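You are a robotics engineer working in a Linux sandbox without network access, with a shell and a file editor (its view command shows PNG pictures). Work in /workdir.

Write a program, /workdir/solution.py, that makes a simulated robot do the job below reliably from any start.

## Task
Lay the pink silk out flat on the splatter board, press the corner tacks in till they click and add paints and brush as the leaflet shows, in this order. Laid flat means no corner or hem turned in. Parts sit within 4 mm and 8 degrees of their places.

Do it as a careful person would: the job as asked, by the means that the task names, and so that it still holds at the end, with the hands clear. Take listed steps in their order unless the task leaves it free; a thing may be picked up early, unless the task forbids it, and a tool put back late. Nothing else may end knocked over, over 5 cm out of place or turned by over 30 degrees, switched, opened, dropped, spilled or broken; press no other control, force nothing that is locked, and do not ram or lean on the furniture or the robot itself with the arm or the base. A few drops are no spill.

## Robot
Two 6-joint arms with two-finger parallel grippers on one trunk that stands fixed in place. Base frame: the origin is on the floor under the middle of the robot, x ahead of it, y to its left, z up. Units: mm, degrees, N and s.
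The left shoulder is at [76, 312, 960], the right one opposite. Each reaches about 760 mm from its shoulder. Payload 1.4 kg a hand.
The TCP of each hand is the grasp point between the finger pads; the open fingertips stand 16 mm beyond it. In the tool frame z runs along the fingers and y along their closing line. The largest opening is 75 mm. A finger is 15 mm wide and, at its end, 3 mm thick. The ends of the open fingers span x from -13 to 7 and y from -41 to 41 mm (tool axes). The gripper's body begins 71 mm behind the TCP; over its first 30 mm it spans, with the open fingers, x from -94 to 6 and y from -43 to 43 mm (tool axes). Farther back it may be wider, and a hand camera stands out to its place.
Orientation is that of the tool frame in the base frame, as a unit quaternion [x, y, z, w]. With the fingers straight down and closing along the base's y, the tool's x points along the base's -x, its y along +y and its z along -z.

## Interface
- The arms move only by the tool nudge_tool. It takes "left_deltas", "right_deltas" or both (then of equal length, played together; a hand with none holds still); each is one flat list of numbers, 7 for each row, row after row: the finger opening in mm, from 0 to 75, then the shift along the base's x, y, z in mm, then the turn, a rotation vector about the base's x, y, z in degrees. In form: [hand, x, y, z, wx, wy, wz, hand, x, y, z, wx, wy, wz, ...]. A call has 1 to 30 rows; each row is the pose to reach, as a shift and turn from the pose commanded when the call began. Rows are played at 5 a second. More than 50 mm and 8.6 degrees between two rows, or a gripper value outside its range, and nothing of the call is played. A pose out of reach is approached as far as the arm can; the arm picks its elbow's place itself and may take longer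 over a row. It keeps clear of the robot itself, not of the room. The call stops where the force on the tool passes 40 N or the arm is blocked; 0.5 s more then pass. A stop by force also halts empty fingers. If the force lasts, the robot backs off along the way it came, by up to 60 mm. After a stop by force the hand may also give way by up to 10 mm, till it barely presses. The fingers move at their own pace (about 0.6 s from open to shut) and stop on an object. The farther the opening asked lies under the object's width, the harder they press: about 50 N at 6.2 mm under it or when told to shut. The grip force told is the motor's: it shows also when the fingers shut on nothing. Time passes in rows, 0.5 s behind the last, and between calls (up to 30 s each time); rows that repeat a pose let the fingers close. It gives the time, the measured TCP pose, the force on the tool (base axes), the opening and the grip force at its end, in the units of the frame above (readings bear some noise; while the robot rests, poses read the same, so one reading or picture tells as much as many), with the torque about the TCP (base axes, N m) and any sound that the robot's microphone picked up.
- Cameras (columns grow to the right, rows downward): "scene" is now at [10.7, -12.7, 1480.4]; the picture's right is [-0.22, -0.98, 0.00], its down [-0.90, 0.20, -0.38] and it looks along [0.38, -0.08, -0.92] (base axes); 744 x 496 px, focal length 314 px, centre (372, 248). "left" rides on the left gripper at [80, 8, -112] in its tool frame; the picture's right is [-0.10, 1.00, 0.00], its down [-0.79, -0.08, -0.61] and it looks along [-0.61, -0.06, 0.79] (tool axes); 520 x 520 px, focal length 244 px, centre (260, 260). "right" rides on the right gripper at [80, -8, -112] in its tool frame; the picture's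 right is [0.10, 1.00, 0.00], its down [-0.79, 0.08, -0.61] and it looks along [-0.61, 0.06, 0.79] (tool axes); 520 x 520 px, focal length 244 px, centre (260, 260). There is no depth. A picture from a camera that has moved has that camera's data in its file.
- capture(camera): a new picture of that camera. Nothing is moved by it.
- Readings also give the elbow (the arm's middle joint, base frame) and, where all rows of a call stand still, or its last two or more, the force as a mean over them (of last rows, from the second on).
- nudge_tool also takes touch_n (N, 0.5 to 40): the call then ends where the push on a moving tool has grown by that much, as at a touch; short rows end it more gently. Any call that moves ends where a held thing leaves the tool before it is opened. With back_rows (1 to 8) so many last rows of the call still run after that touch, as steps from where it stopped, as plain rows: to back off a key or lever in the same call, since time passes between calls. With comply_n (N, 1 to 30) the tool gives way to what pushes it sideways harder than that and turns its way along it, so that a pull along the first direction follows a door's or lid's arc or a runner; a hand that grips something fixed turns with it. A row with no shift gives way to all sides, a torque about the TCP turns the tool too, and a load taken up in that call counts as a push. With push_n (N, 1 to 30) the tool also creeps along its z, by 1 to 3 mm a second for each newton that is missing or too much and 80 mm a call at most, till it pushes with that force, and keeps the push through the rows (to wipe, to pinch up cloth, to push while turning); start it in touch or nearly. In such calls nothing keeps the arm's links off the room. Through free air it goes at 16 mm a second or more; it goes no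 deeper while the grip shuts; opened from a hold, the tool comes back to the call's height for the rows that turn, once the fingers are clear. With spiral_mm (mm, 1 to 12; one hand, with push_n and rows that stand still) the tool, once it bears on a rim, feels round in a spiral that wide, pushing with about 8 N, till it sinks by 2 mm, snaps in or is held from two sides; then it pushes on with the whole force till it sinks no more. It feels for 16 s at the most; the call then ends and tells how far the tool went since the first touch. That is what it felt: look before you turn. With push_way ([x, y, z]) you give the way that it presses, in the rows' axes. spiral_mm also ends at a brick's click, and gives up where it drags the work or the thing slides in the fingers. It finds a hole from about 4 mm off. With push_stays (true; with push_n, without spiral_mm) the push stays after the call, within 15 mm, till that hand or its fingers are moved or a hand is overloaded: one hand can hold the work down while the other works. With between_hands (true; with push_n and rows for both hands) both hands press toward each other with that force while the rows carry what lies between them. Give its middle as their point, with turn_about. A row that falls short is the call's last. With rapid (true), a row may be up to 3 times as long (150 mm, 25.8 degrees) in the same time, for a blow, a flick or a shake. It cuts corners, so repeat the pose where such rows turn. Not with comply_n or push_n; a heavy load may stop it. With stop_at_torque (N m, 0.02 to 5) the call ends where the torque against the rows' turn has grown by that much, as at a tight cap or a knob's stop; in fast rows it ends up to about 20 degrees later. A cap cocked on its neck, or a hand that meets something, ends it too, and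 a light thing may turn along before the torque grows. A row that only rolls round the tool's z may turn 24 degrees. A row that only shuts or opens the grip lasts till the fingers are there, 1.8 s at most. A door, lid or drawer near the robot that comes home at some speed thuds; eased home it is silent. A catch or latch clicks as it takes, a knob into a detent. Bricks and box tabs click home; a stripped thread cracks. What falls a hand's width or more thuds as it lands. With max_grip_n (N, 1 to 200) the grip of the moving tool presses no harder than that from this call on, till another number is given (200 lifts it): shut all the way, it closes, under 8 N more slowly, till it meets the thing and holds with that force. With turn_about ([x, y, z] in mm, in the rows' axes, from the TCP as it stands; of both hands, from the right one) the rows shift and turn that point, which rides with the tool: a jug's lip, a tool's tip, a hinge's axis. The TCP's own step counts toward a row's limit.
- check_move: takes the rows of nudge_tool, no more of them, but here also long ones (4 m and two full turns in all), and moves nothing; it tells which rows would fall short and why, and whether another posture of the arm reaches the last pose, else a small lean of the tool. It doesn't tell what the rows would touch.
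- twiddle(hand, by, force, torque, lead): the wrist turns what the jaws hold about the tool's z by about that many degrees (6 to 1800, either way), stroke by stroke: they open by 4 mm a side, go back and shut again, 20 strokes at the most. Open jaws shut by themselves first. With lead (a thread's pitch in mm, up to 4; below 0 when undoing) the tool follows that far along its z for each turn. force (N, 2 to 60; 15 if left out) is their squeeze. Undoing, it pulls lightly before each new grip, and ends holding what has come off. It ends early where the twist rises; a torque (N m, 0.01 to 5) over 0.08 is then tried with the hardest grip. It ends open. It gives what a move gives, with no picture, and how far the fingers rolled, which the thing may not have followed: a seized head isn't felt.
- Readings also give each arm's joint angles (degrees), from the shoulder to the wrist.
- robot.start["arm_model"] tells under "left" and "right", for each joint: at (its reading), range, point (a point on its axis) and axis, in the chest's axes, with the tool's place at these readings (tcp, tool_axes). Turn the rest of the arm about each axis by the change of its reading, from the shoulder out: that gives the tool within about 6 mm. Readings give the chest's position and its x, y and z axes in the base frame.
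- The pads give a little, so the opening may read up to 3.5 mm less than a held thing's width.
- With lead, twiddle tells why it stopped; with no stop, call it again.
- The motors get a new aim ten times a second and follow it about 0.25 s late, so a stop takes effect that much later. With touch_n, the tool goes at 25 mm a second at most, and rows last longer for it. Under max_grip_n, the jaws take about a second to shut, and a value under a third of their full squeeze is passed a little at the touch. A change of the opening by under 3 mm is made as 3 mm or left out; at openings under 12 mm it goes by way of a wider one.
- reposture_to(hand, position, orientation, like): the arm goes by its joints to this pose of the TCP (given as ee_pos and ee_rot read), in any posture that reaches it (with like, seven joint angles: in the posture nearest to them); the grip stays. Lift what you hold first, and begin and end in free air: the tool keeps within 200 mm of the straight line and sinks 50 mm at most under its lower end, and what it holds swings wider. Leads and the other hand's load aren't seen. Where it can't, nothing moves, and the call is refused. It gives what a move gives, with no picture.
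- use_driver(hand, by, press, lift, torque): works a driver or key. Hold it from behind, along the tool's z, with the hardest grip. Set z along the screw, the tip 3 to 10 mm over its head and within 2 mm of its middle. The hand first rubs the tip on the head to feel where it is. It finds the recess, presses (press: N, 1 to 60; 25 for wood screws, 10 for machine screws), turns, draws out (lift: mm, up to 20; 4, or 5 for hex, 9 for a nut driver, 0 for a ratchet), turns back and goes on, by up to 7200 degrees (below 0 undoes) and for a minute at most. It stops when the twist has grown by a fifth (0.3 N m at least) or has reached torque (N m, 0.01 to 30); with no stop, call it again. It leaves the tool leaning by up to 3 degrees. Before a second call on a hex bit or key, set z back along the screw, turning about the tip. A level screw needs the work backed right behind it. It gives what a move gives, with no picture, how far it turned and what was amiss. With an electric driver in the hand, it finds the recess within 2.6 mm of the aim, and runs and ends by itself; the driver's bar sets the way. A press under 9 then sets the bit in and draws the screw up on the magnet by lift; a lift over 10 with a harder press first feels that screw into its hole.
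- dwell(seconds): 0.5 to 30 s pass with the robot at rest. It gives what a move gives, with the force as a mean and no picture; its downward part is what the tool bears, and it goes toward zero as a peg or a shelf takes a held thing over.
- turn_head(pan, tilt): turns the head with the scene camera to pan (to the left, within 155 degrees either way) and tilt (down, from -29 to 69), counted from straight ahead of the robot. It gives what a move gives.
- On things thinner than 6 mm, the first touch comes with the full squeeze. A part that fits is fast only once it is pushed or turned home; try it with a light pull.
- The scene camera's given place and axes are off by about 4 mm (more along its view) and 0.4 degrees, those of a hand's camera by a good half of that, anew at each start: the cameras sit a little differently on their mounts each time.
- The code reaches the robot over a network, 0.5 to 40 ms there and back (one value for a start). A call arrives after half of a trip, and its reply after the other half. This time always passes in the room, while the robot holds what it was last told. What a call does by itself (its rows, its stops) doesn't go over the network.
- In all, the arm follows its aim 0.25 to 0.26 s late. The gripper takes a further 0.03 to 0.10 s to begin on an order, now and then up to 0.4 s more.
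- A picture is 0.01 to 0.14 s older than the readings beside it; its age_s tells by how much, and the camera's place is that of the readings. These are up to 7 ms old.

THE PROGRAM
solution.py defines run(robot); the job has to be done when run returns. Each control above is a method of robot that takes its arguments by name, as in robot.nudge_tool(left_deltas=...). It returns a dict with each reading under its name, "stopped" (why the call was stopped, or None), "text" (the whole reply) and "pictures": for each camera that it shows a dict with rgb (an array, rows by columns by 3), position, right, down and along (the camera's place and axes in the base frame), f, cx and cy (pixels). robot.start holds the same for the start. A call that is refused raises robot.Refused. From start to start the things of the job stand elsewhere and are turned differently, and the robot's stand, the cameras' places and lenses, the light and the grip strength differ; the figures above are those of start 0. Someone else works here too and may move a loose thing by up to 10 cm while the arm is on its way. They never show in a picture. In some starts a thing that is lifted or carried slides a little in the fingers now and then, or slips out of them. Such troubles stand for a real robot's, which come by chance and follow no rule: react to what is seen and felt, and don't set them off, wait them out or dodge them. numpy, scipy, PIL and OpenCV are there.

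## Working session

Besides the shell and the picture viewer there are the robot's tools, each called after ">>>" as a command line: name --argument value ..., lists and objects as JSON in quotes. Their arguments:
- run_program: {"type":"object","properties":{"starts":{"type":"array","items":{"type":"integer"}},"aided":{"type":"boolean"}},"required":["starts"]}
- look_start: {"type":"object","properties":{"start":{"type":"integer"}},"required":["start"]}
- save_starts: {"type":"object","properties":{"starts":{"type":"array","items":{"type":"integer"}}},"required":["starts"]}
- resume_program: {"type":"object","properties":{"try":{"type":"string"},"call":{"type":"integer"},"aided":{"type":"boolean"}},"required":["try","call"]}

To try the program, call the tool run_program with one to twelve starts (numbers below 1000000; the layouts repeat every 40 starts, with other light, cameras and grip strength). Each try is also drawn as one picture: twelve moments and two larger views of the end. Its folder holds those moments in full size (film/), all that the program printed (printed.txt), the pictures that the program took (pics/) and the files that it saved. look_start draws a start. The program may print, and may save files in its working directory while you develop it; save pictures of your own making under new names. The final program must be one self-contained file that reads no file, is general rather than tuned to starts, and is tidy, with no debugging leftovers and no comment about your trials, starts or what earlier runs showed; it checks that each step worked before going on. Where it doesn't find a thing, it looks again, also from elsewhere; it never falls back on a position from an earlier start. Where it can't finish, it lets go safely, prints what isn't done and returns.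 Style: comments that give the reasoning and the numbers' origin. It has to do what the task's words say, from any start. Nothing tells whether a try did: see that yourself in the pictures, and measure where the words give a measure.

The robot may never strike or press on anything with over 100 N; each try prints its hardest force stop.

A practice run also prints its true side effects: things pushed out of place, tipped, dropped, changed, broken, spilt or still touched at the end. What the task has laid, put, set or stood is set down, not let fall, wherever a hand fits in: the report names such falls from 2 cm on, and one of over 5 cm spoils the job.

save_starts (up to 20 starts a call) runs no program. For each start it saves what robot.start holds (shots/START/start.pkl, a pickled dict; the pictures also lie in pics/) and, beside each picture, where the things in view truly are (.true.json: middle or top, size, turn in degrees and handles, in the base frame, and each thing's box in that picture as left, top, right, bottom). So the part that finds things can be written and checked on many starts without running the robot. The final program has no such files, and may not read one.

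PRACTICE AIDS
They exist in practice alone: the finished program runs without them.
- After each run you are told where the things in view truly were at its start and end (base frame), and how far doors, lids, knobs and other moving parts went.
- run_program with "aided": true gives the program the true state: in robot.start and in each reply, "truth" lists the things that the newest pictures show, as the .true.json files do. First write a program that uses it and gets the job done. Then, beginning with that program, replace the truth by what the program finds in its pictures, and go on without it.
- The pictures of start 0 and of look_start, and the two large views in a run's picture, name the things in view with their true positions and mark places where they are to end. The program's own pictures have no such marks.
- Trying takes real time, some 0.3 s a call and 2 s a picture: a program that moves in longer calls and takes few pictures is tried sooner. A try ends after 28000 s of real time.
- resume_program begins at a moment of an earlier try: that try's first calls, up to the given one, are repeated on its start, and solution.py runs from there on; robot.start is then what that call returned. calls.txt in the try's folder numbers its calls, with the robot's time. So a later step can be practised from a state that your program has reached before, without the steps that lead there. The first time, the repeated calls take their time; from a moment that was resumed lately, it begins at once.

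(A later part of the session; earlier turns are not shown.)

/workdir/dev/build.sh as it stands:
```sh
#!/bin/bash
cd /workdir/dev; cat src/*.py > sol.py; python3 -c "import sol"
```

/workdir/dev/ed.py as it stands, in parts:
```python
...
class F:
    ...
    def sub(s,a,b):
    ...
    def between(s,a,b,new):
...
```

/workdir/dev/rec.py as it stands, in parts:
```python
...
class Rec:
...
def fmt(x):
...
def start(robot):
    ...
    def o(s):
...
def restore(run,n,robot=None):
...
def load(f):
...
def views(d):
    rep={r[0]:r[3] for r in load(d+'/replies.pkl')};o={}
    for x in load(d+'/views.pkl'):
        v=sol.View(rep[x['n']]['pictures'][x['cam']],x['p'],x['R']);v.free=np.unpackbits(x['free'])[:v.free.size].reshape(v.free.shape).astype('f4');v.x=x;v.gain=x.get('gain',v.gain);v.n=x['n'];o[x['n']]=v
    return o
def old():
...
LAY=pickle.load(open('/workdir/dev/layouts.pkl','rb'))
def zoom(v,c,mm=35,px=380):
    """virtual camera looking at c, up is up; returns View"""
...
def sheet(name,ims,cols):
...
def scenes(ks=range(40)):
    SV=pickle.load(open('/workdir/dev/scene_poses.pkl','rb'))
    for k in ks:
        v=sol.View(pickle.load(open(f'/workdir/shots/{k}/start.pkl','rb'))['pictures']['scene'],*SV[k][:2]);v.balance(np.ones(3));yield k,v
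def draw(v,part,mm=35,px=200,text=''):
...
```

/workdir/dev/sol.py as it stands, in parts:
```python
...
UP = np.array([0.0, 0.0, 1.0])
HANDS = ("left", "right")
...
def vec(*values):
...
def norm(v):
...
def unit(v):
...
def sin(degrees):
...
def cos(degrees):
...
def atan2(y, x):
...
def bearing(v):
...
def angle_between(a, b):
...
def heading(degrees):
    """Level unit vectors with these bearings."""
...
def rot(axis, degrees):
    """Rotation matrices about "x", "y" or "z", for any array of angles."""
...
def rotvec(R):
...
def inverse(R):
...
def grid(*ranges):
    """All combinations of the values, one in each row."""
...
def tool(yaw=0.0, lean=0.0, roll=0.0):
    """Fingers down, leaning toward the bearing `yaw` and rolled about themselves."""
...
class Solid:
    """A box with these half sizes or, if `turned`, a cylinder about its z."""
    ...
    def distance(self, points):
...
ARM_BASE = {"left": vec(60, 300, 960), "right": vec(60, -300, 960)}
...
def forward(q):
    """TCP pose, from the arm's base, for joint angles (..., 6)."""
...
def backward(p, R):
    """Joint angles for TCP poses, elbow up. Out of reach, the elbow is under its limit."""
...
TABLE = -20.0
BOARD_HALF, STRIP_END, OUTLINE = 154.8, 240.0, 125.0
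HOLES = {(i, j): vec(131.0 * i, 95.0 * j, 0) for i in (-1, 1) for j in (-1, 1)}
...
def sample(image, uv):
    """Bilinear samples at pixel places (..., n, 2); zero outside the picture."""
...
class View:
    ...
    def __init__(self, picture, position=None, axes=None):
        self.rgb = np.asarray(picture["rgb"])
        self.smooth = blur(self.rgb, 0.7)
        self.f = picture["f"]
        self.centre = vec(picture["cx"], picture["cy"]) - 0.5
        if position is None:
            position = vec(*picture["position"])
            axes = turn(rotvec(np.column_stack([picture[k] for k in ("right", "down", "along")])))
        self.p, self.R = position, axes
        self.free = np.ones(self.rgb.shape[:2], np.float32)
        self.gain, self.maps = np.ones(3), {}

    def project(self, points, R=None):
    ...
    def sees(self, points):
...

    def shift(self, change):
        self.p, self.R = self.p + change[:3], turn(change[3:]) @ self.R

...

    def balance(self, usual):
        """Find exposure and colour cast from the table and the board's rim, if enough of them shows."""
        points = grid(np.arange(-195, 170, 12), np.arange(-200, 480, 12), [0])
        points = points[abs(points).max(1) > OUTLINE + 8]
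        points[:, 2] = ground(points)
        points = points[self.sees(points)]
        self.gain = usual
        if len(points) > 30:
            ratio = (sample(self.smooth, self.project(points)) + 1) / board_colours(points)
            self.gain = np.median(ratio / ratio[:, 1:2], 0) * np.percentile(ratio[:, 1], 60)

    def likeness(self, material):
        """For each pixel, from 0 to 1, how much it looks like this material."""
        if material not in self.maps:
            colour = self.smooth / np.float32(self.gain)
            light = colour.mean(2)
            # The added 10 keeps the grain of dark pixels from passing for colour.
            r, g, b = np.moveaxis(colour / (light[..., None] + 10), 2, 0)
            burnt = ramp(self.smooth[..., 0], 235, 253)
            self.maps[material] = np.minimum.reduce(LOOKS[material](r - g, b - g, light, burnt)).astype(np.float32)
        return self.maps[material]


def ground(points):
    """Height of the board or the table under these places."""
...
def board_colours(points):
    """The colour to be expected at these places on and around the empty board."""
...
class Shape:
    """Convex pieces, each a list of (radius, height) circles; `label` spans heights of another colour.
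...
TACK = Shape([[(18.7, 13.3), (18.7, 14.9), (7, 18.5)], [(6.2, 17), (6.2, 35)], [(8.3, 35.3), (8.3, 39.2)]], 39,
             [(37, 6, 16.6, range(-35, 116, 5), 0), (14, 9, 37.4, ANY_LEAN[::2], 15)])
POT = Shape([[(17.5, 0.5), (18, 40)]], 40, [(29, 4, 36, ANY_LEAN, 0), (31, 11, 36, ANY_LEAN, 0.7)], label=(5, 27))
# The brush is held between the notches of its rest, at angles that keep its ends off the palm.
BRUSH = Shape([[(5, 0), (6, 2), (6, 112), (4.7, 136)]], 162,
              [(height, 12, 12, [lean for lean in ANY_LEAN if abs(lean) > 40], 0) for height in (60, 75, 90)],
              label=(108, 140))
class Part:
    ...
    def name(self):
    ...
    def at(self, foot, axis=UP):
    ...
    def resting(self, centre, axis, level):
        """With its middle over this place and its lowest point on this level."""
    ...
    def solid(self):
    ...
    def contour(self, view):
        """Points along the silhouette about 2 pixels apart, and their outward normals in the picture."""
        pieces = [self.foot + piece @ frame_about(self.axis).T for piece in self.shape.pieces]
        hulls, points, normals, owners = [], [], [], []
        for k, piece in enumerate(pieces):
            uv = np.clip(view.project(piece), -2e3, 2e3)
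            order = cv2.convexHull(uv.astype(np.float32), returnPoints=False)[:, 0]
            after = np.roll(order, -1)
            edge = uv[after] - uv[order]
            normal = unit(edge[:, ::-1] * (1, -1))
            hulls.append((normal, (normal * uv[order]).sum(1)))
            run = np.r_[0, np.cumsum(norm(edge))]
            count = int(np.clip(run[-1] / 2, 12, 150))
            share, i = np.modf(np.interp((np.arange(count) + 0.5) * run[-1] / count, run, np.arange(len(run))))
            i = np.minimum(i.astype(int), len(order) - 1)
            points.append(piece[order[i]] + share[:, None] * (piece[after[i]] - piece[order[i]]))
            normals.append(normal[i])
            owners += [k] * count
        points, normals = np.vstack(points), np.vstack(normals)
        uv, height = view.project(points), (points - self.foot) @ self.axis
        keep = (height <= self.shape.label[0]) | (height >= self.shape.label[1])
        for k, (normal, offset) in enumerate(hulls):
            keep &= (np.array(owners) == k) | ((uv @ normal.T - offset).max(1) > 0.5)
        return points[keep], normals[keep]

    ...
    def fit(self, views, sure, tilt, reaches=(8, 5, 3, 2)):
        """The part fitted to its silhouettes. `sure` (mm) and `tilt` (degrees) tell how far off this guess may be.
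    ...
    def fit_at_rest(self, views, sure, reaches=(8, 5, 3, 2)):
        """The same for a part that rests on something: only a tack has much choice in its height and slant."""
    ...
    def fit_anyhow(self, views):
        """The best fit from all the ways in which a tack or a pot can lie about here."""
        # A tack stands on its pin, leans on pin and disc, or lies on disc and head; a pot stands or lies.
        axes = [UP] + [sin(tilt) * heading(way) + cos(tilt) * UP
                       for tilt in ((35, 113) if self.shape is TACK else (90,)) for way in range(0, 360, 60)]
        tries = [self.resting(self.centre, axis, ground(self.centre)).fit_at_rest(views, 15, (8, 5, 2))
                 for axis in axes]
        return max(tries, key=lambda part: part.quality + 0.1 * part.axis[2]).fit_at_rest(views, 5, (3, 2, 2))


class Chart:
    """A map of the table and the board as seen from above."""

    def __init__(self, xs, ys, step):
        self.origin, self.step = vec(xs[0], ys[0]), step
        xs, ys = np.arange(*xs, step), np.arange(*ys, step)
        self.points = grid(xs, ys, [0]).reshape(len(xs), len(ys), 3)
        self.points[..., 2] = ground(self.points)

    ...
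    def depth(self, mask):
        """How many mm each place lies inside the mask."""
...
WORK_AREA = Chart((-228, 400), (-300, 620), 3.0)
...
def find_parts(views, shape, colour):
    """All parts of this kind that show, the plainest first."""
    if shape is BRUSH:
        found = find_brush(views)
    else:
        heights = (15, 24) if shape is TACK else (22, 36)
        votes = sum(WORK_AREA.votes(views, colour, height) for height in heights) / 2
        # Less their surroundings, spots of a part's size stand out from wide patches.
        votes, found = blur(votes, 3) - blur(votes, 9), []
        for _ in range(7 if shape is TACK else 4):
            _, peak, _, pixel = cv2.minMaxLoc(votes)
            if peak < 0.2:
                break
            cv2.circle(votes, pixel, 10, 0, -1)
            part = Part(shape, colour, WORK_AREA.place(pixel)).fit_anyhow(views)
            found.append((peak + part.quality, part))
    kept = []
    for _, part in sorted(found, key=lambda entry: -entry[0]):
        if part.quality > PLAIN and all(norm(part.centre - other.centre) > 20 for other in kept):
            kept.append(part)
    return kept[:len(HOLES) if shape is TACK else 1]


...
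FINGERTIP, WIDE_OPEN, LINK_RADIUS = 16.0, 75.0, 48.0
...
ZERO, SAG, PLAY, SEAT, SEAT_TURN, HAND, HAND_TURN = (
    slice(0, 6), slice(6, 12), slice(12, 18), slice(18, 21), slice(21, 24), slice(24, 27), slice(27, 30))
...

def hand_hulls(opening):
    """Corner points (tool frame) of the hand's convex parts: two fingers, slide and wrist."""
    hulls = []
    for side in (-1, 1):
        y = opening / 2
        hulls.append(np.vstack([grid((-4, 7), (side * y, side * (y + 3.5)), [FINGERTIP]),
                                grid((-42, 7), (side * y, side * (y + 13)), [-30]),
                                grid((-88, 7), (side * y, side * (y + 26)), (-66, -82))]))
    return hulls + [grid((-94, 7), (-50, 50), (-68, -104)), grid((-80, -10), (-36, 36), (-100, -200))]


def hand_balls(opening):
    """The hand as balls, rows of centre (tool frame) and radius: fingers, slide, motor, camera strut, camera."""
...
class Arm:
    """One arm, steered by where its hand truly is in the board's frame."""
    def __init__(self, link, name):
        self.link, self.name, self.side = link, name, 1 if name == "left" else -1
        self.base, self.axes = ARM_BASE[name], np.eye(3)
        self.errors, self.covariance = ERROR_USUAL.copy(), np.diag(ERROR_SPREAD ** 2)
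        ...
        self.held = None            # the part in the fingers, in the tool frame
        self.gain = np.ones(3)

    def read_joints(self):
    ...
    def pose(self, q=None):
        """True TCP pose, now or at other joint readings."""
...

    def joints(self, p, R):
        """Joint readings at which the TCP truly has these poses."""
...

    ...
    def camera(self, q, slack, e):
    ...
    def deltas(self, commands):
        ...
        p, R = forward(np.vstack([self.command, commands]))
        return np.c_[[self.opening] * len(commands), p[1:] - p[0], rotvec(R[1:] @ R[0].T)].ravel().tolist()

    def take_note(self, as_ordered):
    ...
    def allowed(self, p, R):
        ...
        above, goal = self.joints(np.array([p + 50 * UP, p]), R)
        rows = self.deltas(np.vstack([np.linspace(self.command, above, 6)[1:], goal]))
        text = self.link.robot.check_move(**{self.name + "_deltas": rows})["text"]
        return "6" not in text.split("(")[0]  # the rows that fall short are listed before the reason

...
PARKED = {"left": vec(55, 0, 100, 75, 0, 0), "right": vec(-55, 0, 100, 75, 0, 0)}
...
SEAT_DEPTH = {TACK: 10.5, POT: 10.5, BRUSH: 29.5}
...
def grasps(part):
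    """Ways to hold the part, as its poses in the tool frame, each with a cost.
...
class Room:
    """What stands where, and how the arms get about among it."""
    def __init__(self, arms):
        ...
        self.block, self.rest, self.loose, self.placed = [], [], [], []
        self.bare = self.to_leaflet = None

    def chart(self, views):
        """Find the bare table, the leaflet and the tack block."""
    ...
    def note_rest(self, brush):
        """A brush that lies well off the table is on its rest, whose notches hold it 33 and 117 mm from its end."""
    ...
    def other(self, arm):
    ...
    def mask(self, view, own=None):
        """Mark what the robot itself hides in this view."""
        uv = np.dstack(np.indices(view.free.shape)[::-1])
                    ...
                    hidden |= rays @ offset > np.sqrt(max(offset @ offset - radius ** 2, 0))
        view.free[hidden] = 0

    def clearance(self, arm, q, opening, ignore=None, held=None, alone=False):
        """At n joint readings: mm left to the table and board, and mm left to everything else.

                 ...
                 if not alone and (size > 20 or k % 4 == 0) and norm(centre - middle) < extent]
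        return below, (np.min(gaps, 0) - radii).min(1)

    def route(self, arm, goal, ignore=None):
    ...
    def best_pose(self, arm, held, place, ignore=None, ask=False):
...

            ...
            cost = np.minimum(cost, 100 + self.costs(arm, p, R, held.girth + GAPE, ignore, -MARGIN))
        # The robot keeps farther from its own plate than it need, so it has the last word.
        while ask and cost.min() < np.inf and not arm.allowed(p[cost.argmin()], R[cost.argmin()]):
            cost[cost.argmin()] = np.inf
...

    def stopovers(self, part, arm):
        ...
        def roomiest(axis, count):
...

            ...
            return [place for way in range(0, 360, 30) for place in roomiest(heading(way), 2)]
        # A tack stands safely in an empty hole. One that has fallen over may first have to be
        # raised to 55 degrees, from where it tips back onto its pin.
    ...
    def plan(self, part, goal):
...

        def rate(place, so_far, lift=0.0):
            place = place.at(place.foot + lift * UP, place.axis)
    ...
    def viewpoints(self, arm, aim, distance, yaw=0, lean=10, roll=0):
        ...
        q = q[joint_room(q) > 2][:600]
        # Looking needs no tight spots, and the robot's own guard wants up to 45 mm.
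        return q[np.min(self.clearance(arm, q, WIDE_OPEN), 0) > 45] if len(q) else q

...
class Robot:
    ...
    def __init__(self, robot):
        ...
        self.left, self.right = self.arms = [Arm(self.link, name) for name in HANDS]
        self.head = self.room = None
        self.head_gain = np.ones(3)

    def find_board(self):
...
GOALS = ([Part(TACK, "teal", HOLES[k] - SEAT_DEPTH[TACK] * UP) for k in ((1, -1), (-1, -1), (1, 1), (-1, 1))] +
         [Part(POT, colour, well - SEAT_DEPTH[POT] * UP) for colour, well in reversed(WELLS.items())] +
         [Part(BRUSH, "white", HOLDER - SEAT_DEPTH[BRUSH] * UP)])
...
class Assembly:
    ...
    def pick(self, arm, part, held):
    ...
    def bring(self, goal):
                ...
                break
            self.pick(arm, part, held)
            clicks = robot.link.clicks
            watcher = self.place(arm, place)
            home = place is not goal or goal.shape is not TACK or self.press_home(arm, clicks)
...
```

View /workdir/v/a.png

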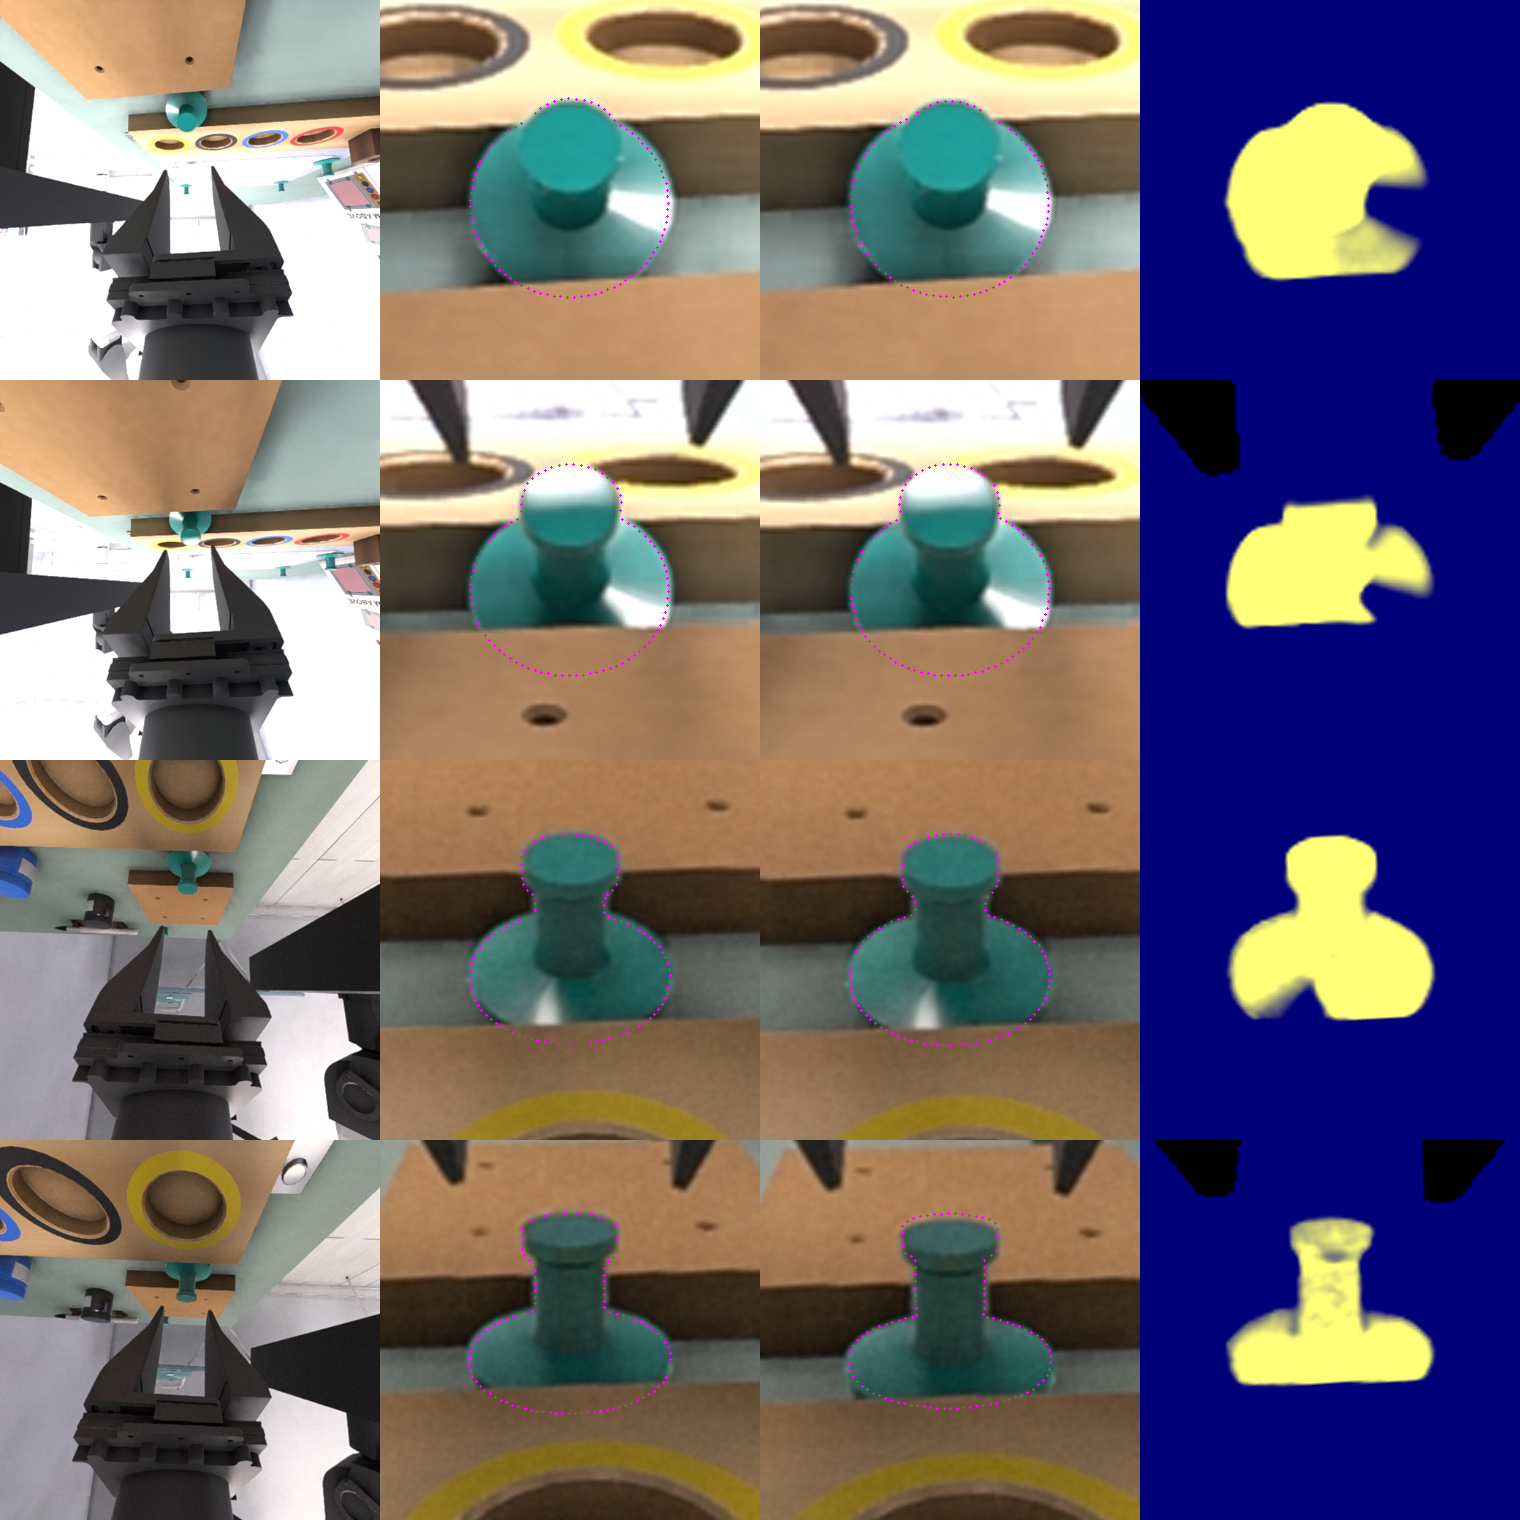

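```bash
cd /workdir/dev; cat > /tmp/e.py <<'E'
from ed import F
F('20').sub('''        self.gain, self.maps = np.ones(3), {}
''','''        self.gain, self.maps, self.solids = np.ones(3), {}, []
''').sub('''    def shift(self, change):''','''    def screened(self, points):
        """Which points lie in, or close behind, one of the view's solids."""
        way = points + np.arange(3, 50, 3)[:, None, None] * unit(self.p - points)
        return np.min([solid.distance(way).min(0) for solid in self.solids], 0) < 0.8

    def shift(self, change):''').between('''    def balance(self, usual):''','''    def likeness(''','''    def balance(self, usual):
        """Find exposure and colour cast from the table and the board's rim, if enough of them shows."""
        points = grid(np.arange(-195, 170, 12), np.arange(-200, 480, 12), [0])
        points = points[abs(points).max(1) > OUTLINE + 8]
        points[:, 2] = ground(points)
        ratio = ((sample(self.smooth, self.project(points)) + 1) / board_colours(points))[self.sees(points)]
        if usual is not None:
            # A camera keeps its cast, so what has quite another colour is something that lies on the table.
            self.gain, ratio = usual, ratio[abs(ratio / ratio[:, 1:2] - usual / usual[1]).max(1) < 0.15]
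        if len(ratio) > 30:
            self.gain = np.median(ratio / ratio[:, 1:2], 0) * np.percentile(ratio[:, 1], 60)

''')
F('30').sub('range(-35, 116, 5)','range(-70, 116, 5)').sub('''        hulls, points, normals, owners = [], [], [], []
''','''        pieces = [piece for piece in pieces if piece[:, 2].max() > TABLE] or pieces
        hulls, points, normals, owners = [], [], [], []
''').sub('''        keep = (height <= self.shape.label[0]) | (height >= self.shape.label[1])
''','''        keep = ((height <= self.shape.label[0]) | (height >= self.shape.label[1])) & ~view.screened(points)
''').between('''        # A tack stands on its pin, leans''','''class Chart''','''        # A tack stands on its pin, leans on pin and disc, or lies on disc and head; a pot stands or lies.
        poses = [(UP, 0)] + [(sin(tilt) * heading(way) + cos(tilt) * UP, 0)
                             for tilt in (TACK_TILTS if self.shape is TACK else (90,)) for way in range(0, 360, 60)]
        # A tack may also be stuck in the table up to its neck. Of equal fits, the plainer pose wins.
        poses += [(UP, 22)] * (self.shape is TACK)
        tries = [self.resting(self.centre, axis, ground(self.centre) - sunk).fit_at_rest(views, 15, (8, 5, 2))
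                 for axis, sunk in poses]
        best = max(tries, key=lambda part: part.quality + 0.1 * part.axis[2] - 0.2 * (part.foot[2] < TABLE - 8))
        return best.fit_at_rest(views, 5, (3, 2, 2))


''').sub('''POT = Shape(''','''TACK_TILTS = (35, 113)
POT = Shape(''').sub('''            if peak < 0.2:''','''            if peak < (0.13 if shape is TACK else 0.2):''')
F('40').sub('''        self.gain = np.ones(3)
''','''        self.gain = None
''').sub('''        return np.c_[[self.opening] * len(commands), p[1:] - p[0], rotvec(R[1:] @ R[0].T)].ravel().tolist()
''','''        turns = rotvec(R @ R[0].T)
        # The robot blends the rows' rotation vectors, so these must not flip over at 180 degrees.
        for k in range(1, len(turns)):
            turns[k] = min(turns[k], turns[k] - 360 * unit(turns[k]), key=lambda w: norm(w - turns[k - 1]))
        return np.c_[[self.opening] * len(commands), p[1:] - p[0], turns[1:]].ravel().tolist()
''').sub('''

def hand_hulls(''','''# The robot keeps its hands out of this box round its own plate (base frame, probed with check_move).
GUARDED = Solid((0, 0, 828), (180, 444, 42))


def hand_hulls(''').sub('''    def joints(self, p, R):''','''    def guard_gap(self, q, opening):
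        """At n joint readings: mm left till the robot stops the hand. It trusts its motors and ignores the camera."""
        (p, R), hand = forward(q), hand_balls(opening)[:-3]
        return (GUARDED.distance(ARM_BASE[self.name] + p[:, None] + hand[:, :3] @ inverse(R)) - hand[:, 3]).min(1)

    def joints(self, p, R):''').sub('''above, 6)[1:], goal]))''','''above, 9)[1:], goal]))''').sub('''return "6" not in''','''return "9" not in''')
F('55').sub('''        self.head = self.room = None
        self.head_gain = np.ones(3)
''','''        self.head = self.head_gain = self.room = None
''')
F('50').sub('''        view.free[hidden] = 0
''','''        view.free[hidden] = 0
        view.solids = self.fixtures + [self.holder] + self.block
''').sub('"""Mark what the robot itself hides in this view."""','"""Tell the view what the robot itself hides, and what else may stand before a part."""').sub('''        return below, (np.min(gaps, 0) - radii).min(1)
''','''        return below, np.minimum((np.min(gaps, 0) - radii).min(1), arm.guard_gap(q, opening))
''').sub('''        # The robot keeps farther from its own plate than it need, so it has the last word.
''','''        # The robot's guard is known only to within 5 mm, so it has the last word.
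''').sub('''        # Looking needs no tight spots, and the robot's own guard wants up to 45 mm.
        return q[np.min(self.clearance(arm, q, WIDE_OPEN), 0) > 45] if len(q) else q''','''        # Looking needs no tight spots.
        return q[np.min(self.clearance(arm, q, WIDE_OPEN), 0) > 35] if len(q) else q''').between('''        # A tack stands safely in an empty hole.''','''        def rate(''','''        # A tack stands safely in an empty hole or leans on the table. One that has fallen over may
        # only get as far up as 55 degrees, from where it tips back onto its pin.
        holes = [part.at(hole - SEAT_DEPTH[TACK] * UP) for hole in HOLES.values()
                 if all(norm(hole - other.centre) > 45 for other in self.loose + self.placed)]
        tilt = TACK_TILTS[0] if part.axis[2] > 0.5 else 55
        return holes + [place for way in range(0, 360, 60)
                        for place in roomiest(sin(tilt) * heading(way) + cos(tilt) * UP, 3)]

    def plan(self, part, goal):
        """The least awkward way to get the part to the goal: its cost, and arm, grasp and end of its first leg."""
        def failures(arm, held):
            """What has been tried on this part in vain costs more each time, so that the next go is another."""
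            return sum(2 + 6 * (angle_between(held.axis, grasp.axis) < 17) for hand, grasp, centre in self.tried
                       if hand is arm and norm(centre - part.centre) < 25)

        arms, holds, handy = zip(*[(arm, held, (cost + failures(arm, held)) / 2)
                                   for arm in self.arms for held, cost in grasps(part)])

''').sub('''        self.bare = self.to_leaflet = None
''','''        self.bare = self.to_leaflet = None
        self.tried = []
''')
F('70').sub('''                break
            self.pick(arm, part, held)
''','''                break
            room.tried.append((arm, held, part.centre))
            self.pick(arm, part, held)
''')
E
python3 /tmp/e.py 2>&1 || (cp /tmp/e.py ./_e.py; python3 _e.py; rm _e.py); cat ed.py; ./build.sh; grep -n 'head_gain\|\.gain' src/*.py
```

```text
Traceback (most recent call last):
  File "/tmp/e.py", line 1, in <module>
    from ed import F
ModuleNotFoundError: No module named 'ed'
"""tiny edit helpers: F('40').sub(a,b).between(a,b,new).save()"""
import glob
class F:
    def __init__(s,k):s.p=glob.glob(f'/workdir/dev/src/{k}*.py')[0];s.s=open(s.p).read()
    def sub(s,a,b):
        assert a in s.s,('missing',a[:60]);s.s=s.s.replace(a,b);return s.save()
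    def between(s,a,b,new):
        i=s.s.index(a);j=s.s.index(b,i) if b else len(s.s);s.s=s.s[:i]+new+s.s[j:];return s.save()
    def save(s):open(s.p,'w').write(s.s);return s
src/20_board.py:75:        self.gain, self.maps, self.solids = np.ones(3), {}, []
src/20_board.py:121:            self.gain, ratio = usual, ratio[abs(ratio / ratio[:, 1:2] - usual / usual[1]).max(1) < 0.15]
src/20_board.py:123:            self.gain = np.median(ratio / ratio[:, 1:2], 0) * np.percentile(ratio[:, 1], 60)
src/20_board.py:128:            colour = self.smooth / np.float32(self.gain)
src/30_parts.py:219:            light = [np.mean(sample(view.smooth, view.project(bristles)) / view.gain)
src/35_silk_sight.py:29:        say = seen * np.exp([-10 * max(view.gain.max(), 1) for view in views])[:, None, None]
src/40_arm.py:124:        self.gain = None
src/40_arm.py:245:        view.balance(self.gain)
src/40_arm.py:246:        view.free, self.gain = bare, view.gain
src/55_robot.py:14:        self.head = self.head_gain = self.room = None
src/55_robot.py:45:        view.balance(self.head_gain)
src/55_robot.py:46:        self.head_gain = view.gain
src/60_silk.py:31:        if views[0].gain.max() > GLARE:
```

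```bash
cd /workdir/dev; python3 - <<'E'
s=open('rec.py').read()
s=s.replace("v.n=x['n'];o[x['n']]=v\n","v.n=x['n'];v.solids=solids(int(d.split('start')[-1].split('_')[0]));o[x['n']]=v\n")
s=s.replace("v.balance(np.ones(3));yield k,v","v.balance(None);v.solids=solids(k);yield k,v")
s+='''
def solids(k):
    B,T=LAY[k%40];t=[t for t in T if 'block' in t['name']][0];S=sol.Solid
    return [S((0,0,-520),(2000,2000,500)),S((0,42.6,-50),(154.8,197.4,50)),S((119,198,15),[15]*3),S(t['centre']-B,(55,55,9),sol.rot('z',t['yaw']))]
'''
open('rec.py','w').write(s)
E
cat > t_find2.py <<'E'
import sys,time,re; sys.path.insert(0,'/workdir/dev')
import rec,sol,numpy as np
from sol import *
class R:pass
rec.R=R
for run in sys.argv[1:]:
    V=rec.views('/workdir/runs/'+run);R.B=rec.LAY[int(run.split('start')[1])%40][0]
    g={}
    for v in V.values(): v.balance(g.get(v.x['cam']));g[v.x['cam']]=v.gain
    L=open(f'/workdir/runs/{run}/out.txt').read()
    ends=sorted({int(n) for n in re.findall(r'\[(\d+) \d+s\] (?:found|TROUBLE no loose)',L)})
    for e in ends[:2]+ends[-1:]:
        s=max(n for n in V if n<=e and V[n].x['cam']=='scene');vs=[V[n] for n in V if s<=n<=e][-9:]
        R.truth=[t for v in vs for t in v.x['truth']];t0=time.time()
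        print(run,e,len(vs),*[rec.fmt(p).split(']',1)[1] for p in find_parts(vs,TACK,'teal')],round(time.time()-t0,1))
    for n in map(int,re.findall(r'\[(\d+) \d+s\] before pick',L)):
        m=[m for m in re.finditer(r'\[(\d+) \d+s\] examined \d <tack \[([^\]]*)\] tilt (\d+)@(-?\d+)',L) if int(m[1])<n][-1]
        ax=sin(int(m[3]))*heading(int(m[4]))+cos(int(m[3]))*UP;t=Part(TACK,'teal',vec(*m[2].split())-19.5*ax,ax);R.truth=V[n].x['truth']
        print('  ',n,rec.fmt(t.fit([V[n]],(8,8,1),2)).split(']',1)[1],end='')
    print()
E
(python3 t_find2.py 026_start17 026_start22 > /tmp/a.txt 2>&1 &  python3 t_find2.py 026_start30 026_start8 > /tmp/b.txt 2>&1; wait); cat /tmp/a.txt /tmp/b.txt | sed -E 's/ +/ /g'
```

```text
026_start17 90 6 tilt 1@-137 q0.99 err [ 0.9 -1. 0.9] t0> tilt 2@128 q0.94 err [0.3 0.1 0.7] t0> tilt 1@-105 q0.85 err [ 0.7 -1.1 1.8] t0> tilt 1@29 q0.76 err [ 0.4 -0. 1.8] t0> 2.1
026_start17 160 9 tilt 1@-147 q0.97 err [-0.4 -0.2 -0.1] t0> tilt 1@-89 q0.96 err [ 0.2 -0.2 0.7] t0> tilt 2@-74 q0.83 err [ 0.1 -0.4 1. ] t0> tilt 4@159 q0.69 err [ 0.7 -1.2 -0.1] t0> 2.7
026_start17 399 9 tilt 0@171 q0.98 err [ 0.1 -0. -0.5] t0> tilt 1@171 q0.98 err [-0.1 0. -0.5] t0> tilt 1@96 q0.95 err [ 0.1 -0. -0.7] t0> tilt 10@16 q0.89 err [-1.3 -0.4 -0.8] t0> 3.3
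 97 tilt 1@156 q0.92 err [ 0.9 -0.7 1.3] t0> 99 tilt 1@170 q0.85 err [ 2.3 -0.8 1.4] t0> 135 tilt 4@-179 q0.00 err [-67. -3.2 22.5] t0> 167 tilt 1@149 q0.83 err [0.1 0. 1.3] t0> 172 tilt 1@147 q0.80 err [0. 0.1 1.2] t0> 216 tilt 2@-86 q0.88 err [0.1 0.7 0.1] t0> 221 tilt 1@-76 q0.85 err [-0. 1.1 0.1] t0>
026_start22 256 6 tilt 0@69 q0.93 err [-0.3 -0. 0.5] t0> tilt 3@3 q0.93 err [ 0.4 -0.2 0.6] t0> tilt 34@174 q0.87 err [ 0.8 -0.7 -0.4] t35> tilt 114@-89 q0.80 err [ 0.1 -0.3 0.7] t113> 105.0
026_start22 291 9 tilt 0@-29 q0.96 err [-0.2 -0.1 0.9] t0> tilt 34@175 q0.97 err [ 0.7 -0.2 -0. ] t35> tilt 1@-135 q0.87 err [ 1.1 -0.4 0.7] t0> tilt 114@-90 q0.77 err [ 0.1 -0.2 1.6] t113> 2.4
026_start22 484 9 tilt 0@-110 q0.96 err [-0.3 -0.1 0.8] t0> tilt 34@175 q0.95 err [ 0.7 -0.3 -0.1] t35> tilt 0@-108 q0.88 err [ 1. 0. -0.] t0> tilt 114@-89 q0.77 err [ 0.4 -0.3 1.9] t113> 2.4
 266 tilt 34@175 q0.92 err [-0.1 0.7 -0.1] t35> 424 tilt 34@175 q0.85 err [ 0.7 -0.5 0.8] t35> 429 tilt 37@173 q0.80 err [0.5 0.3 0.1] t35>bash:  8752 Killed                     python3 t_find2.py 026_start30 026_start8 > /tmp/b.txt 2>&1
```

```bash
cd /workdir/dev; python3 t_find2.py 026_start30 | sed -E 's/ +/ /g' | cut -c1-900; python3 - <<'E'
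import rec,sol,numpy as np,pickle
from sol import *
E=[]
for k,n in ((17,79),(22,245),(30,212),(33,422),(5,109),(8,150)):
    a=rec.restore(f'026_start{k}',n);B=rec.LAY[k][0]
    for arm in a.robot.arms:
        q=backward(vec(230,arm.side*280,780)-ARM_BASE[arm.name],tool(0,-10,0))
        print(k,arm.name,arm.errors[:6],arm.errors[SEAT],arm.base+B-ARM_BASE[arm.name],'true-nominal',arm.pose(q)[0]+B-(230,arm.side*280,780));E.append(arm.errors)
pickle.dump(E,open('errs.pkl','wb'))
AX={}
for k,v in rec.scenes():
    B,T=rec.LAY[k];s=''
    for t in T:
        if t['name']=='silk tack' and t['tilt']>10:
            c=vec(*t['centre'])-B
            f=max([Part(TACK,'teal',c-19.5*ax,ax).fit([v],1,10,(3,2,2)) for w in range(0,360,30) for ax in [sin(t['tilt'])*heading(w)+cos(t['tilt'])*UP]],key=lambda p:p.quality)
            AX[k,tuple(t['centre'])]=bearing(f.axis);s+=f" {t['centre'][:2]} y{c[1]:.0f} t{t['tilt']}@{bearing(f.axis):.0f} q{f.quality:.1f}"
    if s:print(k,s)
pickle.dump(AX,open('tackaxes.pkl','wb'))
E
```

```text
026_start30 223 6 tilt 1@167 q0.98 err [ 0.4 -0.4 0.1] t0> tilt 1@-56 q0.91 err [-0. 0.3 1.2] t0> tilt 35@85 q0.82 err [-0.1 0. 0.3] t35> tilt 1@78 q0.83 err [ 0.3 -0.3 0.6] t0> 1.9
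026_start30 405 9 tilt 0@175 q1.00 err [-0.1 0. -0.6] t0> tilt 1@-141 q0.97 err [ 0. -0. -0.4] t0> tilt 34@86 q0.86 err [ 0.4 -0.4 -1.1] t35> tilt 1@-120 q0.90 err [-0.1 -0.1 -0.3] t0> 2.6
026_start30 620 9 tilt 1@-177 q0.97 err [-0.2 -0.1 -0.4] t0> tilt 0@-151 q0.99 err [-0. 0. -0.5] t0> tilt 35@85 q0.84 err [ 0.4 -0.3 -1.1] t35> tilt 2@-115 q0.86 err [-0.1 -0.3 -0.2] t0> 2.6
 233 tilt 1@-135 q0.97 err [0.2 0.9 0.4] t0> 238 tilt 0@-129 q0.89 err [0.5 1.1 0.3] t0> 282 tilt 2@152 q0.93 err [-0.8 0. 1.4] t0> 287 tilt 1@161 q0.75 err [-0.6 0.3 1.8] t0> 331 tilt 1@-104 q0.93 err [-0.9 0.1 1.1] t0> 336 tilt 1@-126 q0.88 err [0.1 0.8 1.4] t0> 376 tilt 37@85 q0.82 err [-0.1 1.1 0.5] t35> 381 tilt 35@85 q0.53 err [0.1 1.2 0.6] t35> 413 tilt 37@84 q0.84 err [-0. 1.4 0.6] t35> 415 tilt 37@85 q0.70 err [0.4 2.6 0.5] t35> 447 tilt 37@85 q0.85 err [-0. 1.5 0.5] t35> 451 tilt 37@86 q0.64 err [0.1 2.9 0.4] t35> 482 tilt 37@85 q0.84 err [0. 1.3 0.6] t35> 487 tilt 35@84 q0.61 err [0.2 2.1 0.7] t35> 518 tilt 37@85 q0.81 err [0.1 1.3 0.5] t35> 523 tilt 36@85 q0.62 err [0.3 2.7 0.7] t35> 556 tilt 37@85 q0.83 err [-0.1 1.6 0.8] t35> 559 tilt 34@84 q0.61 err [0.1 1.7 1. ] t35> 591 tilt 37@85 q0.81 err [0.1 1.4 0.6] t35> 596 tilt 36@85 q0.61 err [0. 2.3 0.6] t35> 632 tilt 37@84 q0.8
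17 left [ 0.1 -0.   0.3 -0.6 -0.1 -4.3] [-1.1 -4.3  0.5] [3.5 1.4 0.6] true-nominal [ 3.1 -0.4  1.9]
17 right [-0.3 -0.3 -0.4  0.6  0.6 -5. ] [ 0.3 -3.8 -2. ] [1.7 1.4 0.6] true-nominal [3.1 2.2 1.4]
22 left [-0.7  0.1 -0.6 -3.3  2.4  0.3] [-9.1 -1.5  0.5] [-5.8  0.   0.7] true-nominal [ 3.4  1.1 -1.3]
22 right [-0.7 -0.2  0.2 -0.6  2.  -2.9] [ 4.4 -4.1  0.5] [-4.8  0.   0.7] true-nominal [0.  2.5 1.3]
30 left [ 0.4  0.  -0.4  2.1 -0.7  2.9] [ 7.6 -2.4 -6.2] [1.5 4.5 6.8] true-nominal [ 2.9 -0.6  4.8]
30 right [ 0.1  0.5 -0.6  3.6 -0.3 -0.6] [11.4 -5.3 -9.9] [1.9 4.5 6.8] true-nominal [ 3.  -1.7  4. ]
33 left [ 0.1 -0.3 -0.3  2.3 -0.5  1.3] [7.4 0.5 0.9] [ 2.1  3.2 -4.5] true-nominal [2.4 1.8 2.5]
33 right [ 0.3  0.1  0.1 -0.1  0.3  0. ] [ 1.6 -3.5  3.9] [-1.1  3.2 -4.5] true-nominal [1.3 0.8 1.2]
5 left [ 0.2 -0.3  0.2  2.2 -0.4  1. ] [12.7  2.2  2. ] [-0.5 -2.2 -2.8] true-nominal [ 2.3 -0.5  3.9]
5 right [-0.5  0.1  0.2 -1.1  1.1  2.4] [-4.2  2.5  4.9] [ 1.8 -2.2 -2.8] true-nominal [-0.1  1.   1. ]
8 left [ 0.3  0.2  0.9  1.5 -0.6  0.3] [15.7 -5.  -9.2] [-3.4  3.3 10.5] true-nominal [ 0.6 -1.4  4.9]
8 right [-0.5  0.2 -0.1  0.3  1.1  1. ] [  3.2  -3.7 -11. ] [-1.4  3.3 10.5] true-nominal [0.9 1.1 1. ]
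0  [398.0, 114.0] y254 t40@88 q1.0 [594.0, 128.0] y268 t35@89 q1.0
2  [400.0, 263.0] y253 t41@90 q1.0
3  [536.0, 213.0] y253 t40@90 q0.9
4  [416.0, 214.0] y254 t40@91 q0.9
5  [284.0, 133.0] y323 t35@174 q1.0 [475.0, 63.0] y253 t41@91 q1.0
6  [462.0, 223.0] y263 t35@94 q0.8
7  [355.0, 233.0] y423 t35@88 q0.9
8  [354.0, 213.0] y253 t41@86 q1.0 [227.0, 365.0] y405 t36@177 q1.0
9  [275.0, 215.0] y255 t38@91 q0.9 [226.0, 336.0] y376 t35@-170 q0.8
10  [482.0, 214.0] y254 t39@91 q1.0
11  [322.0, 169.0] y309 t37@169 q0.9
12  [480.0, 145.0] y285 t38@125 q1.0
13  [273.0, 196.0] y286 t37@170 q1.0 [346.0, 164.0] y254 t40@91 q1.0 [410.0, 305.0] y395 t35@7 q0.8
14  [400.0, 214.0] y254 t40@90 q1.0
15  [383.0, 301.0] y341 t35@-2 q0.9 [490.0, 220.0] y260 t35@90 q0.9
16  [447.0, 164.0] y254 t38@85 q1.0
18  [446.0, 163.0] y253 t41@96 q1.0 [282.0, 186.0] y276 t35@155 q1.0 [355.0, 188.0] y278 t38@-130 q1.0
20  [421.0, 213.0] y253 t41@91 q0.9 [494.0, 227.0] y267 t35@94 q1.0
22  [269.0, 267.0] y307 t35@-166 q0.8 [335.0, 228.0] y268 t113@-90 q0.6
23  [381.0, 216.0] y256 t36@98 q1.0
24  [266.0, 294.0] y384 t35@-173 q0.9
25  [566.0, 285.0] y275 t35@79 q1.0 [373.0, 263.0] y253 t41@87 q1.0
27  [482.0, 164.0] y254 t39@92 q1.0
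28  [250.0, 430.0] y420 t37@-175 q0.7
29  [242.0, 115.0] y255 t38@92 q1.0
30  [360.0, 70.0] y260 t35@82 q0.8
31  [425.0, 163.0] y253 t41@96 q1.0
32  [303.0, 211.0] y401 t37@98 q0.9
33  [337.0, 164.0] y254 t40@92 q1.0 [490.0, 163.0] y253 t40@84 q1.0
34  [443.0, 213.0] y253 t41@81 q1.0
35  [184.0, 204.0] y244 t44@156 q0.5
36  [433.0, 84.0] y274 t35@107 q1.0
37  [358.0, 288.0] y278 t35@83 q1.0 [461.0, 263.0] y253 t41@93 q0.9
38  [461.0, 124.0] y264 t35@99 q1.0 [549.0, 128.0] y268 t35@90 q1.0
39  [290.0, 194.0] y284 t38@-174 q1.0 [274.0, 263.0] y353 t37@178 q0.9
```

```bash
cd /workdir/dev; cat > t_plan.py <<'E'
import sys,time;sys.path.insert(0,'/workdir/dev')
import rec,sol,pickle,cv2
from sol import *
class L:pass
AX=pickle.load(open('/workdir/dev/tackaxes.pkl','rb'));ERR=pickle.load(open('/workdir/dev/errs.pkl','rb'))
def make(k,v):
    B,T=rec.LAY[k];l=L();l.reply=pickle.load(open(f'/workdir/shots/{k}/start.pkl','rb'))
    arms=[Arm(l,n) for n in HANDS]
    for j,a in enumerate(arms):
        a.base=a.base-B;a.errors=ERR[(k+5*j)%12].copy()
        q=backward(vec(230,a.side*280,780)-ARM_BASE[a.name],tool(0,-10,0));a.errors[SEAT]-=a.pose(q)[0]+B-(230+2,a.side*280,780+2)
    room=Room(arms);room.mask(v);room.chart([v])
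    for a in arms:a.q=PARKED[a.name]
    for t in T:
        n=t['name']
        if 'centre' not in t:continue
        c=vec(*t['centre'])-B
        if 'pot' in n:room.loose.append(Part(POT,n.split()[0],c-20*UP))
        if n=='silk tack':ax=sin(t['tilt'])*heading(AX.get((k,tuple(t['centre'])),0))+cos(t['tilt'])*UP;room.loose.append(Part(TACK,'teal',c-19.5*ax,ax))
        if 'white' in n:ax=heading(t['yaw']+90);room.loose.append(Part(BRUSH,'white',c-81*ax,ax));room.note_rest(room.loose[-1])
        if 'block' in n:room.seen=room.block;room.block=[Solid(c,(55,55,9),rot('z',t['yaw']))]
    room.to_leaflet=np.float32(Solid((400,40,0),(215,210,500)).distance(WORK_AREA.points))
    return room
def rebare(room):
    X=WORK_AREA.points;room.bare=WORK_AREA.depth((X[...,2]<0)&(X[...,0]>-212)&(X[...,1]<525)&(room.to_leaflet>0)&(np.min([o.distance(X+5*UP) for o in room.block+room.rest+[p.solid() for p in room.loose]],0)>5))
if __name__=='__main__':
  for k,v in rec.scenes([int(a) for a in sys.argv[1:]] or range(40)):
    room=make(k,v);s='';t0=time.time();rebare(room)
    for goal in GOALS:
        parts=[p for p in room.loose if p.name==goal.name]
        if not parts: s+=' |none';continue
        part=parts[0] if len(parts)==1 else min(parts,key=lambda p:room.plan(p,goal)[0])
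        s+=' |'+part.colour[:3]*(part.shape is not TACK)
        for leg in range(3):
            c,arm,held,to=room.plan(part,goal)
            if c==np.inf:s+=f' XXXX{(part.centre+rec.LAY[k][0])[:2].round()}';break
            s+=f' {arm.name[0]}{atan2(-held.axis[0],-held.axis[2]):.0f}'+'D'*(held.girth==37.4)+(f'({c:.0f})' if leg==0 else '')
            room.loose.remove(part);part=to;room.loose.append(part)
            if to is goal:break
        room.loose.remove(part);room.placed.append(goal)
    print(k,f'{time.time()-t0:.0f}s',s,flush=True)
E
export OMP_NUM_THREADS=1; (python3 t_plan.py $(seq 0 19) > /tmp/a.txt 2>&1 & python3 t_plan.py $(seq 20 39) > /tmp/b.txt 2>&1; wait); cat /tmp/a.txt /tmp/b.txt
```

```text
0 24s  | r45(4) | l35(5) | r50(6) | l5(5) |red l25(4) |blu l35(4) |bla l40(5) |yel l20(4) |whi l95(23) l85
1 24s  | r40(5) | l30(3) | l40(4) | l5(3) |red l20(4) |blu l25(4) |bla l15(4) |yel l10(3) |whi l85(11)
2 22s  | r45(4) | l10(2) | l50(5) | l5(4) |red l10(4) |blu l50(9) |bla l10(4) |yel l0(5) |whi l90(24) l85
3 28s  | r45(4) | l20(3) | l50(5) | l10(2) |red l20(3) |blu l35(5) |bla l35(4) |yel l15(3) |whi l100(25) l85
4 37s  | l10(11) r45 | l40(3) | l45(5) | l0(5) |red l15(3) |blu l40(5) |bla l10(4) |yel l35(5) |whi l90(24) l85
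5 23s  | r45(4) | l45(3) | r50(5) | l-35(7) |red l20(4) |blu l10(5) |bla l20(4) |yel l10(4) |whi l85(11)
6 18s  | r45(4) | l30(3) | l40(4) | l0(5) |red l10(3) |blu l10(3) |bla l10(3) |yel l45(9) |whi l90(23) l85
7 19s  | r50(4) | l40(4) | l50(5) | l10(4) |red l25(4) |blu l20(4) |bla l10(4) |yel l50(6) |whi l85(10)
8 19s  | l50(4) | l10(3) | l40(6) | l-45(8) |red l5(5) |blu l10(4) |bla l10(3) |yel l45(11) |whi l85(12)
9 18s  | r45(4) | l45(4) | l40(6) | l-45(8) |red l10(4) |blu l15(3) |bla l10(4) |yel l0(5) |whi l85(12)
10 12s  | l50(5) | l15(2) | l40(6) |none |red l20(4) |blu l25(4) |bla l10(3) |yel l10(5) |whi l85(11)
11 17s  | r45(4) | l40(4) | r50(4) | r35(6) |red l30(4) |blu l35(4) |bla l10(4) |yel l35(5) |whi l85(12)
12 27s  | r45(4) | l35(3) | l50(5) | l10(8) |red l30(4) |blu l15(4) |bla l10(4) |yel l20(4) |whi l85(12)
13 21s  | r50(5) | l35(4) | l45(7) | r60(8) |red l30(5) |blu l10(4) |bla l25(5) |yel l20(5) |whi l85(11)
14 31s  | r50(5) | l20(2) | l45(5) | l0(5) |red l25(4) |blu l20(4) |bla l10(4) |yel XXXX[764. 307.] |whi l115(28) l85
15 18s  | l45(4) | l10(3) | l45(5) | l10(3) |red l50(8) |blu l10(4) |bla l0(5) |yel l25(7) |whi l85(12)
16 22s  | l50(5) | l20(4) | r45(5) | l-10(6) |red l10(4) |blu l10(4) |bla l40(5) |yel l0(4) |whi l85(12)
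17 18s  | r45(4) | l10(3) | l40(6) | l-10(5) |red XXXX[595. 200.] |blu l10(4) |bla l10(3) |yel l0(5) |whi l85(12)
18 21s  | r60(6) | l25(3) | l40(6) | l-30(8) |red l10(4) |blu l40(4) |bla l35(4) |yel l20(4) |whi l85(11)
19 24s  | l50(4) | l10(3) | l-30(8) | l-5(7) |red l10(3) |blu l50(7) |bla l10(4) |yel l0(5) |whi l85(12)
20 42s  | l10(11) r45 | l20(2) | l45(5) | l0(5) |red l40(4) |blu l10(5) |bla l10(4) |yel l25(5) |whi l105(25) l85
21 22s  | r45(4) | l25(3) | l40(5) | l10(4) |red l25(4) |blu l15(4) |bla l45(5) |yel l10(4) |whi l85(11)
22 20s  | l50(6) | l10(4) | l-40(8) | l95D(29) l50 |red l20(4) |blu l10(4) |bla l10(4) |yel l10(4) |whi l85(14)
23 28s  | r60(9) | l20(2) | l45(4) | l10(2) |red l20(4) |blu l15(3) |bla l30(4) |yel l45(7) |whi l110(26) l85
24 17s  | r45(4) | l20(3) | r45(4) | l-40(7) |red l15(5) |blu l20(5) |bla l20(4) |yel l45(7) |whi l85(11)
25 14s  | l50(5) | l15(2) | l50(5) | l10(4) |red l35(4) |blu l10(4) |bla l10(4) |yel l40(6) |whi l85(11)
26 18s  | r45(4) | l0(5) | l40(4) | l0(6) |red l-5(9) |blu l10(4) |bla l0(5) |yel l0(5) |whi l80(12)
27 17s  | r45(4) | l20(3) | r45(4) | l0(4) |red l10(5) |blu l10(4) |bla l10(4) |yel l0(4) |whi l85(11)
28 21s  | l50(4) | l10(3) | l45(5) | l-45(8) |red l10(3) |blu l10(4) |bla l30(5) |yel l10(3) |whi l90(24) l85
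29 23s  | r40(4) | l-20(9) | r50(7) | l-15(6) |red l10(4) |blu l10(4) |bla l0(4) |yel l0(5) |whi l85(12)
30 27s  | r40(3) | l45(3) | r40(6) | l10(4) |red l40(5) |blu l10(4) |bla l10(4) |yel l35(5) |whi l90(23) l85
31 19s  | r45(4) | l20(4) | l40(6) | l-10(6) |red l15(3) |blu l45(8) |bla l30(5) |yel l0(5) |whi l85(11)
32 17s  | r40(4) | l40(4) | r45(4) | l10(5) |red XXXX[708.  71.] |blu l20(4) |bla l10(4) |yel l20(4) |whi l85(11)
33 23s  | l50(6) | l-15(6) | l40(7) | l-10(5) |red l10(4) |blu l10(4) |bla l10(4) |yel l0(5) |whi l85(12)
34 19s  | r45(4) | l10(3) | l45(6) | l-10(6) |red l10(3) |blu l10(4) |bla l10(3) |yel l0(6) |whi l85(12)
35 20s  | r45(4) | l0(5) | l40(5) | XXXX[184. 204.] |red l10(3) |blu l10(4) |bla l-20(10) |yel l0(5) |whi l85(12)
36 21s  | r40(4) | l45(3) | r45(5) | l10(3) |red l20(4) |blu l35(5) |bla l10(5) |yel l20(5) |whi l85(11)
37 18s  | l40(4) | l0(5) | l40(4) | l0(6) |red l10(4) |blu l20(5) |bla l0(5) |yel l0(5) |whi l85(12)
38 23s  | r40(5) | l40(4) | l50(5) | l10(3) |red l25(4) |blu l20(4) |bla l20(4) |yel XXXX[763. 194.] |whi l100(24) l85
39 27s  | r60(8) | l25(3) | l40(5) | l-40(8) |red l15(4) |blu l20(4) |bla l40(6) |yel l10(4) |whi l85(11)
```

```bash
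cd /workdir; ls runs | grep -E 'start(10|35|50|75|14|32|38)$'; cd dev; python3 - <<'E'
import rec,sol,numpy as np,pickle
from sol import *
ims=[]
for k,v in rec.scenes([10,35,14,17,32,38]):
    B,T=rec.LAY[k]
    if k in (10,35):print(k,B,[(t['name'][:9],t['centre'],t['tilt']) for t in T if 'centre' in t])
    ims.append(rec.zoom(v,vec(40,280,0),330,520).rgb)
rec.sheet('a',ims,3)
E
```

```text
005_start35Traceback (most recent call last):
  File "<stdin>", line 6, in <module>
KeyError: 'tilt'
```

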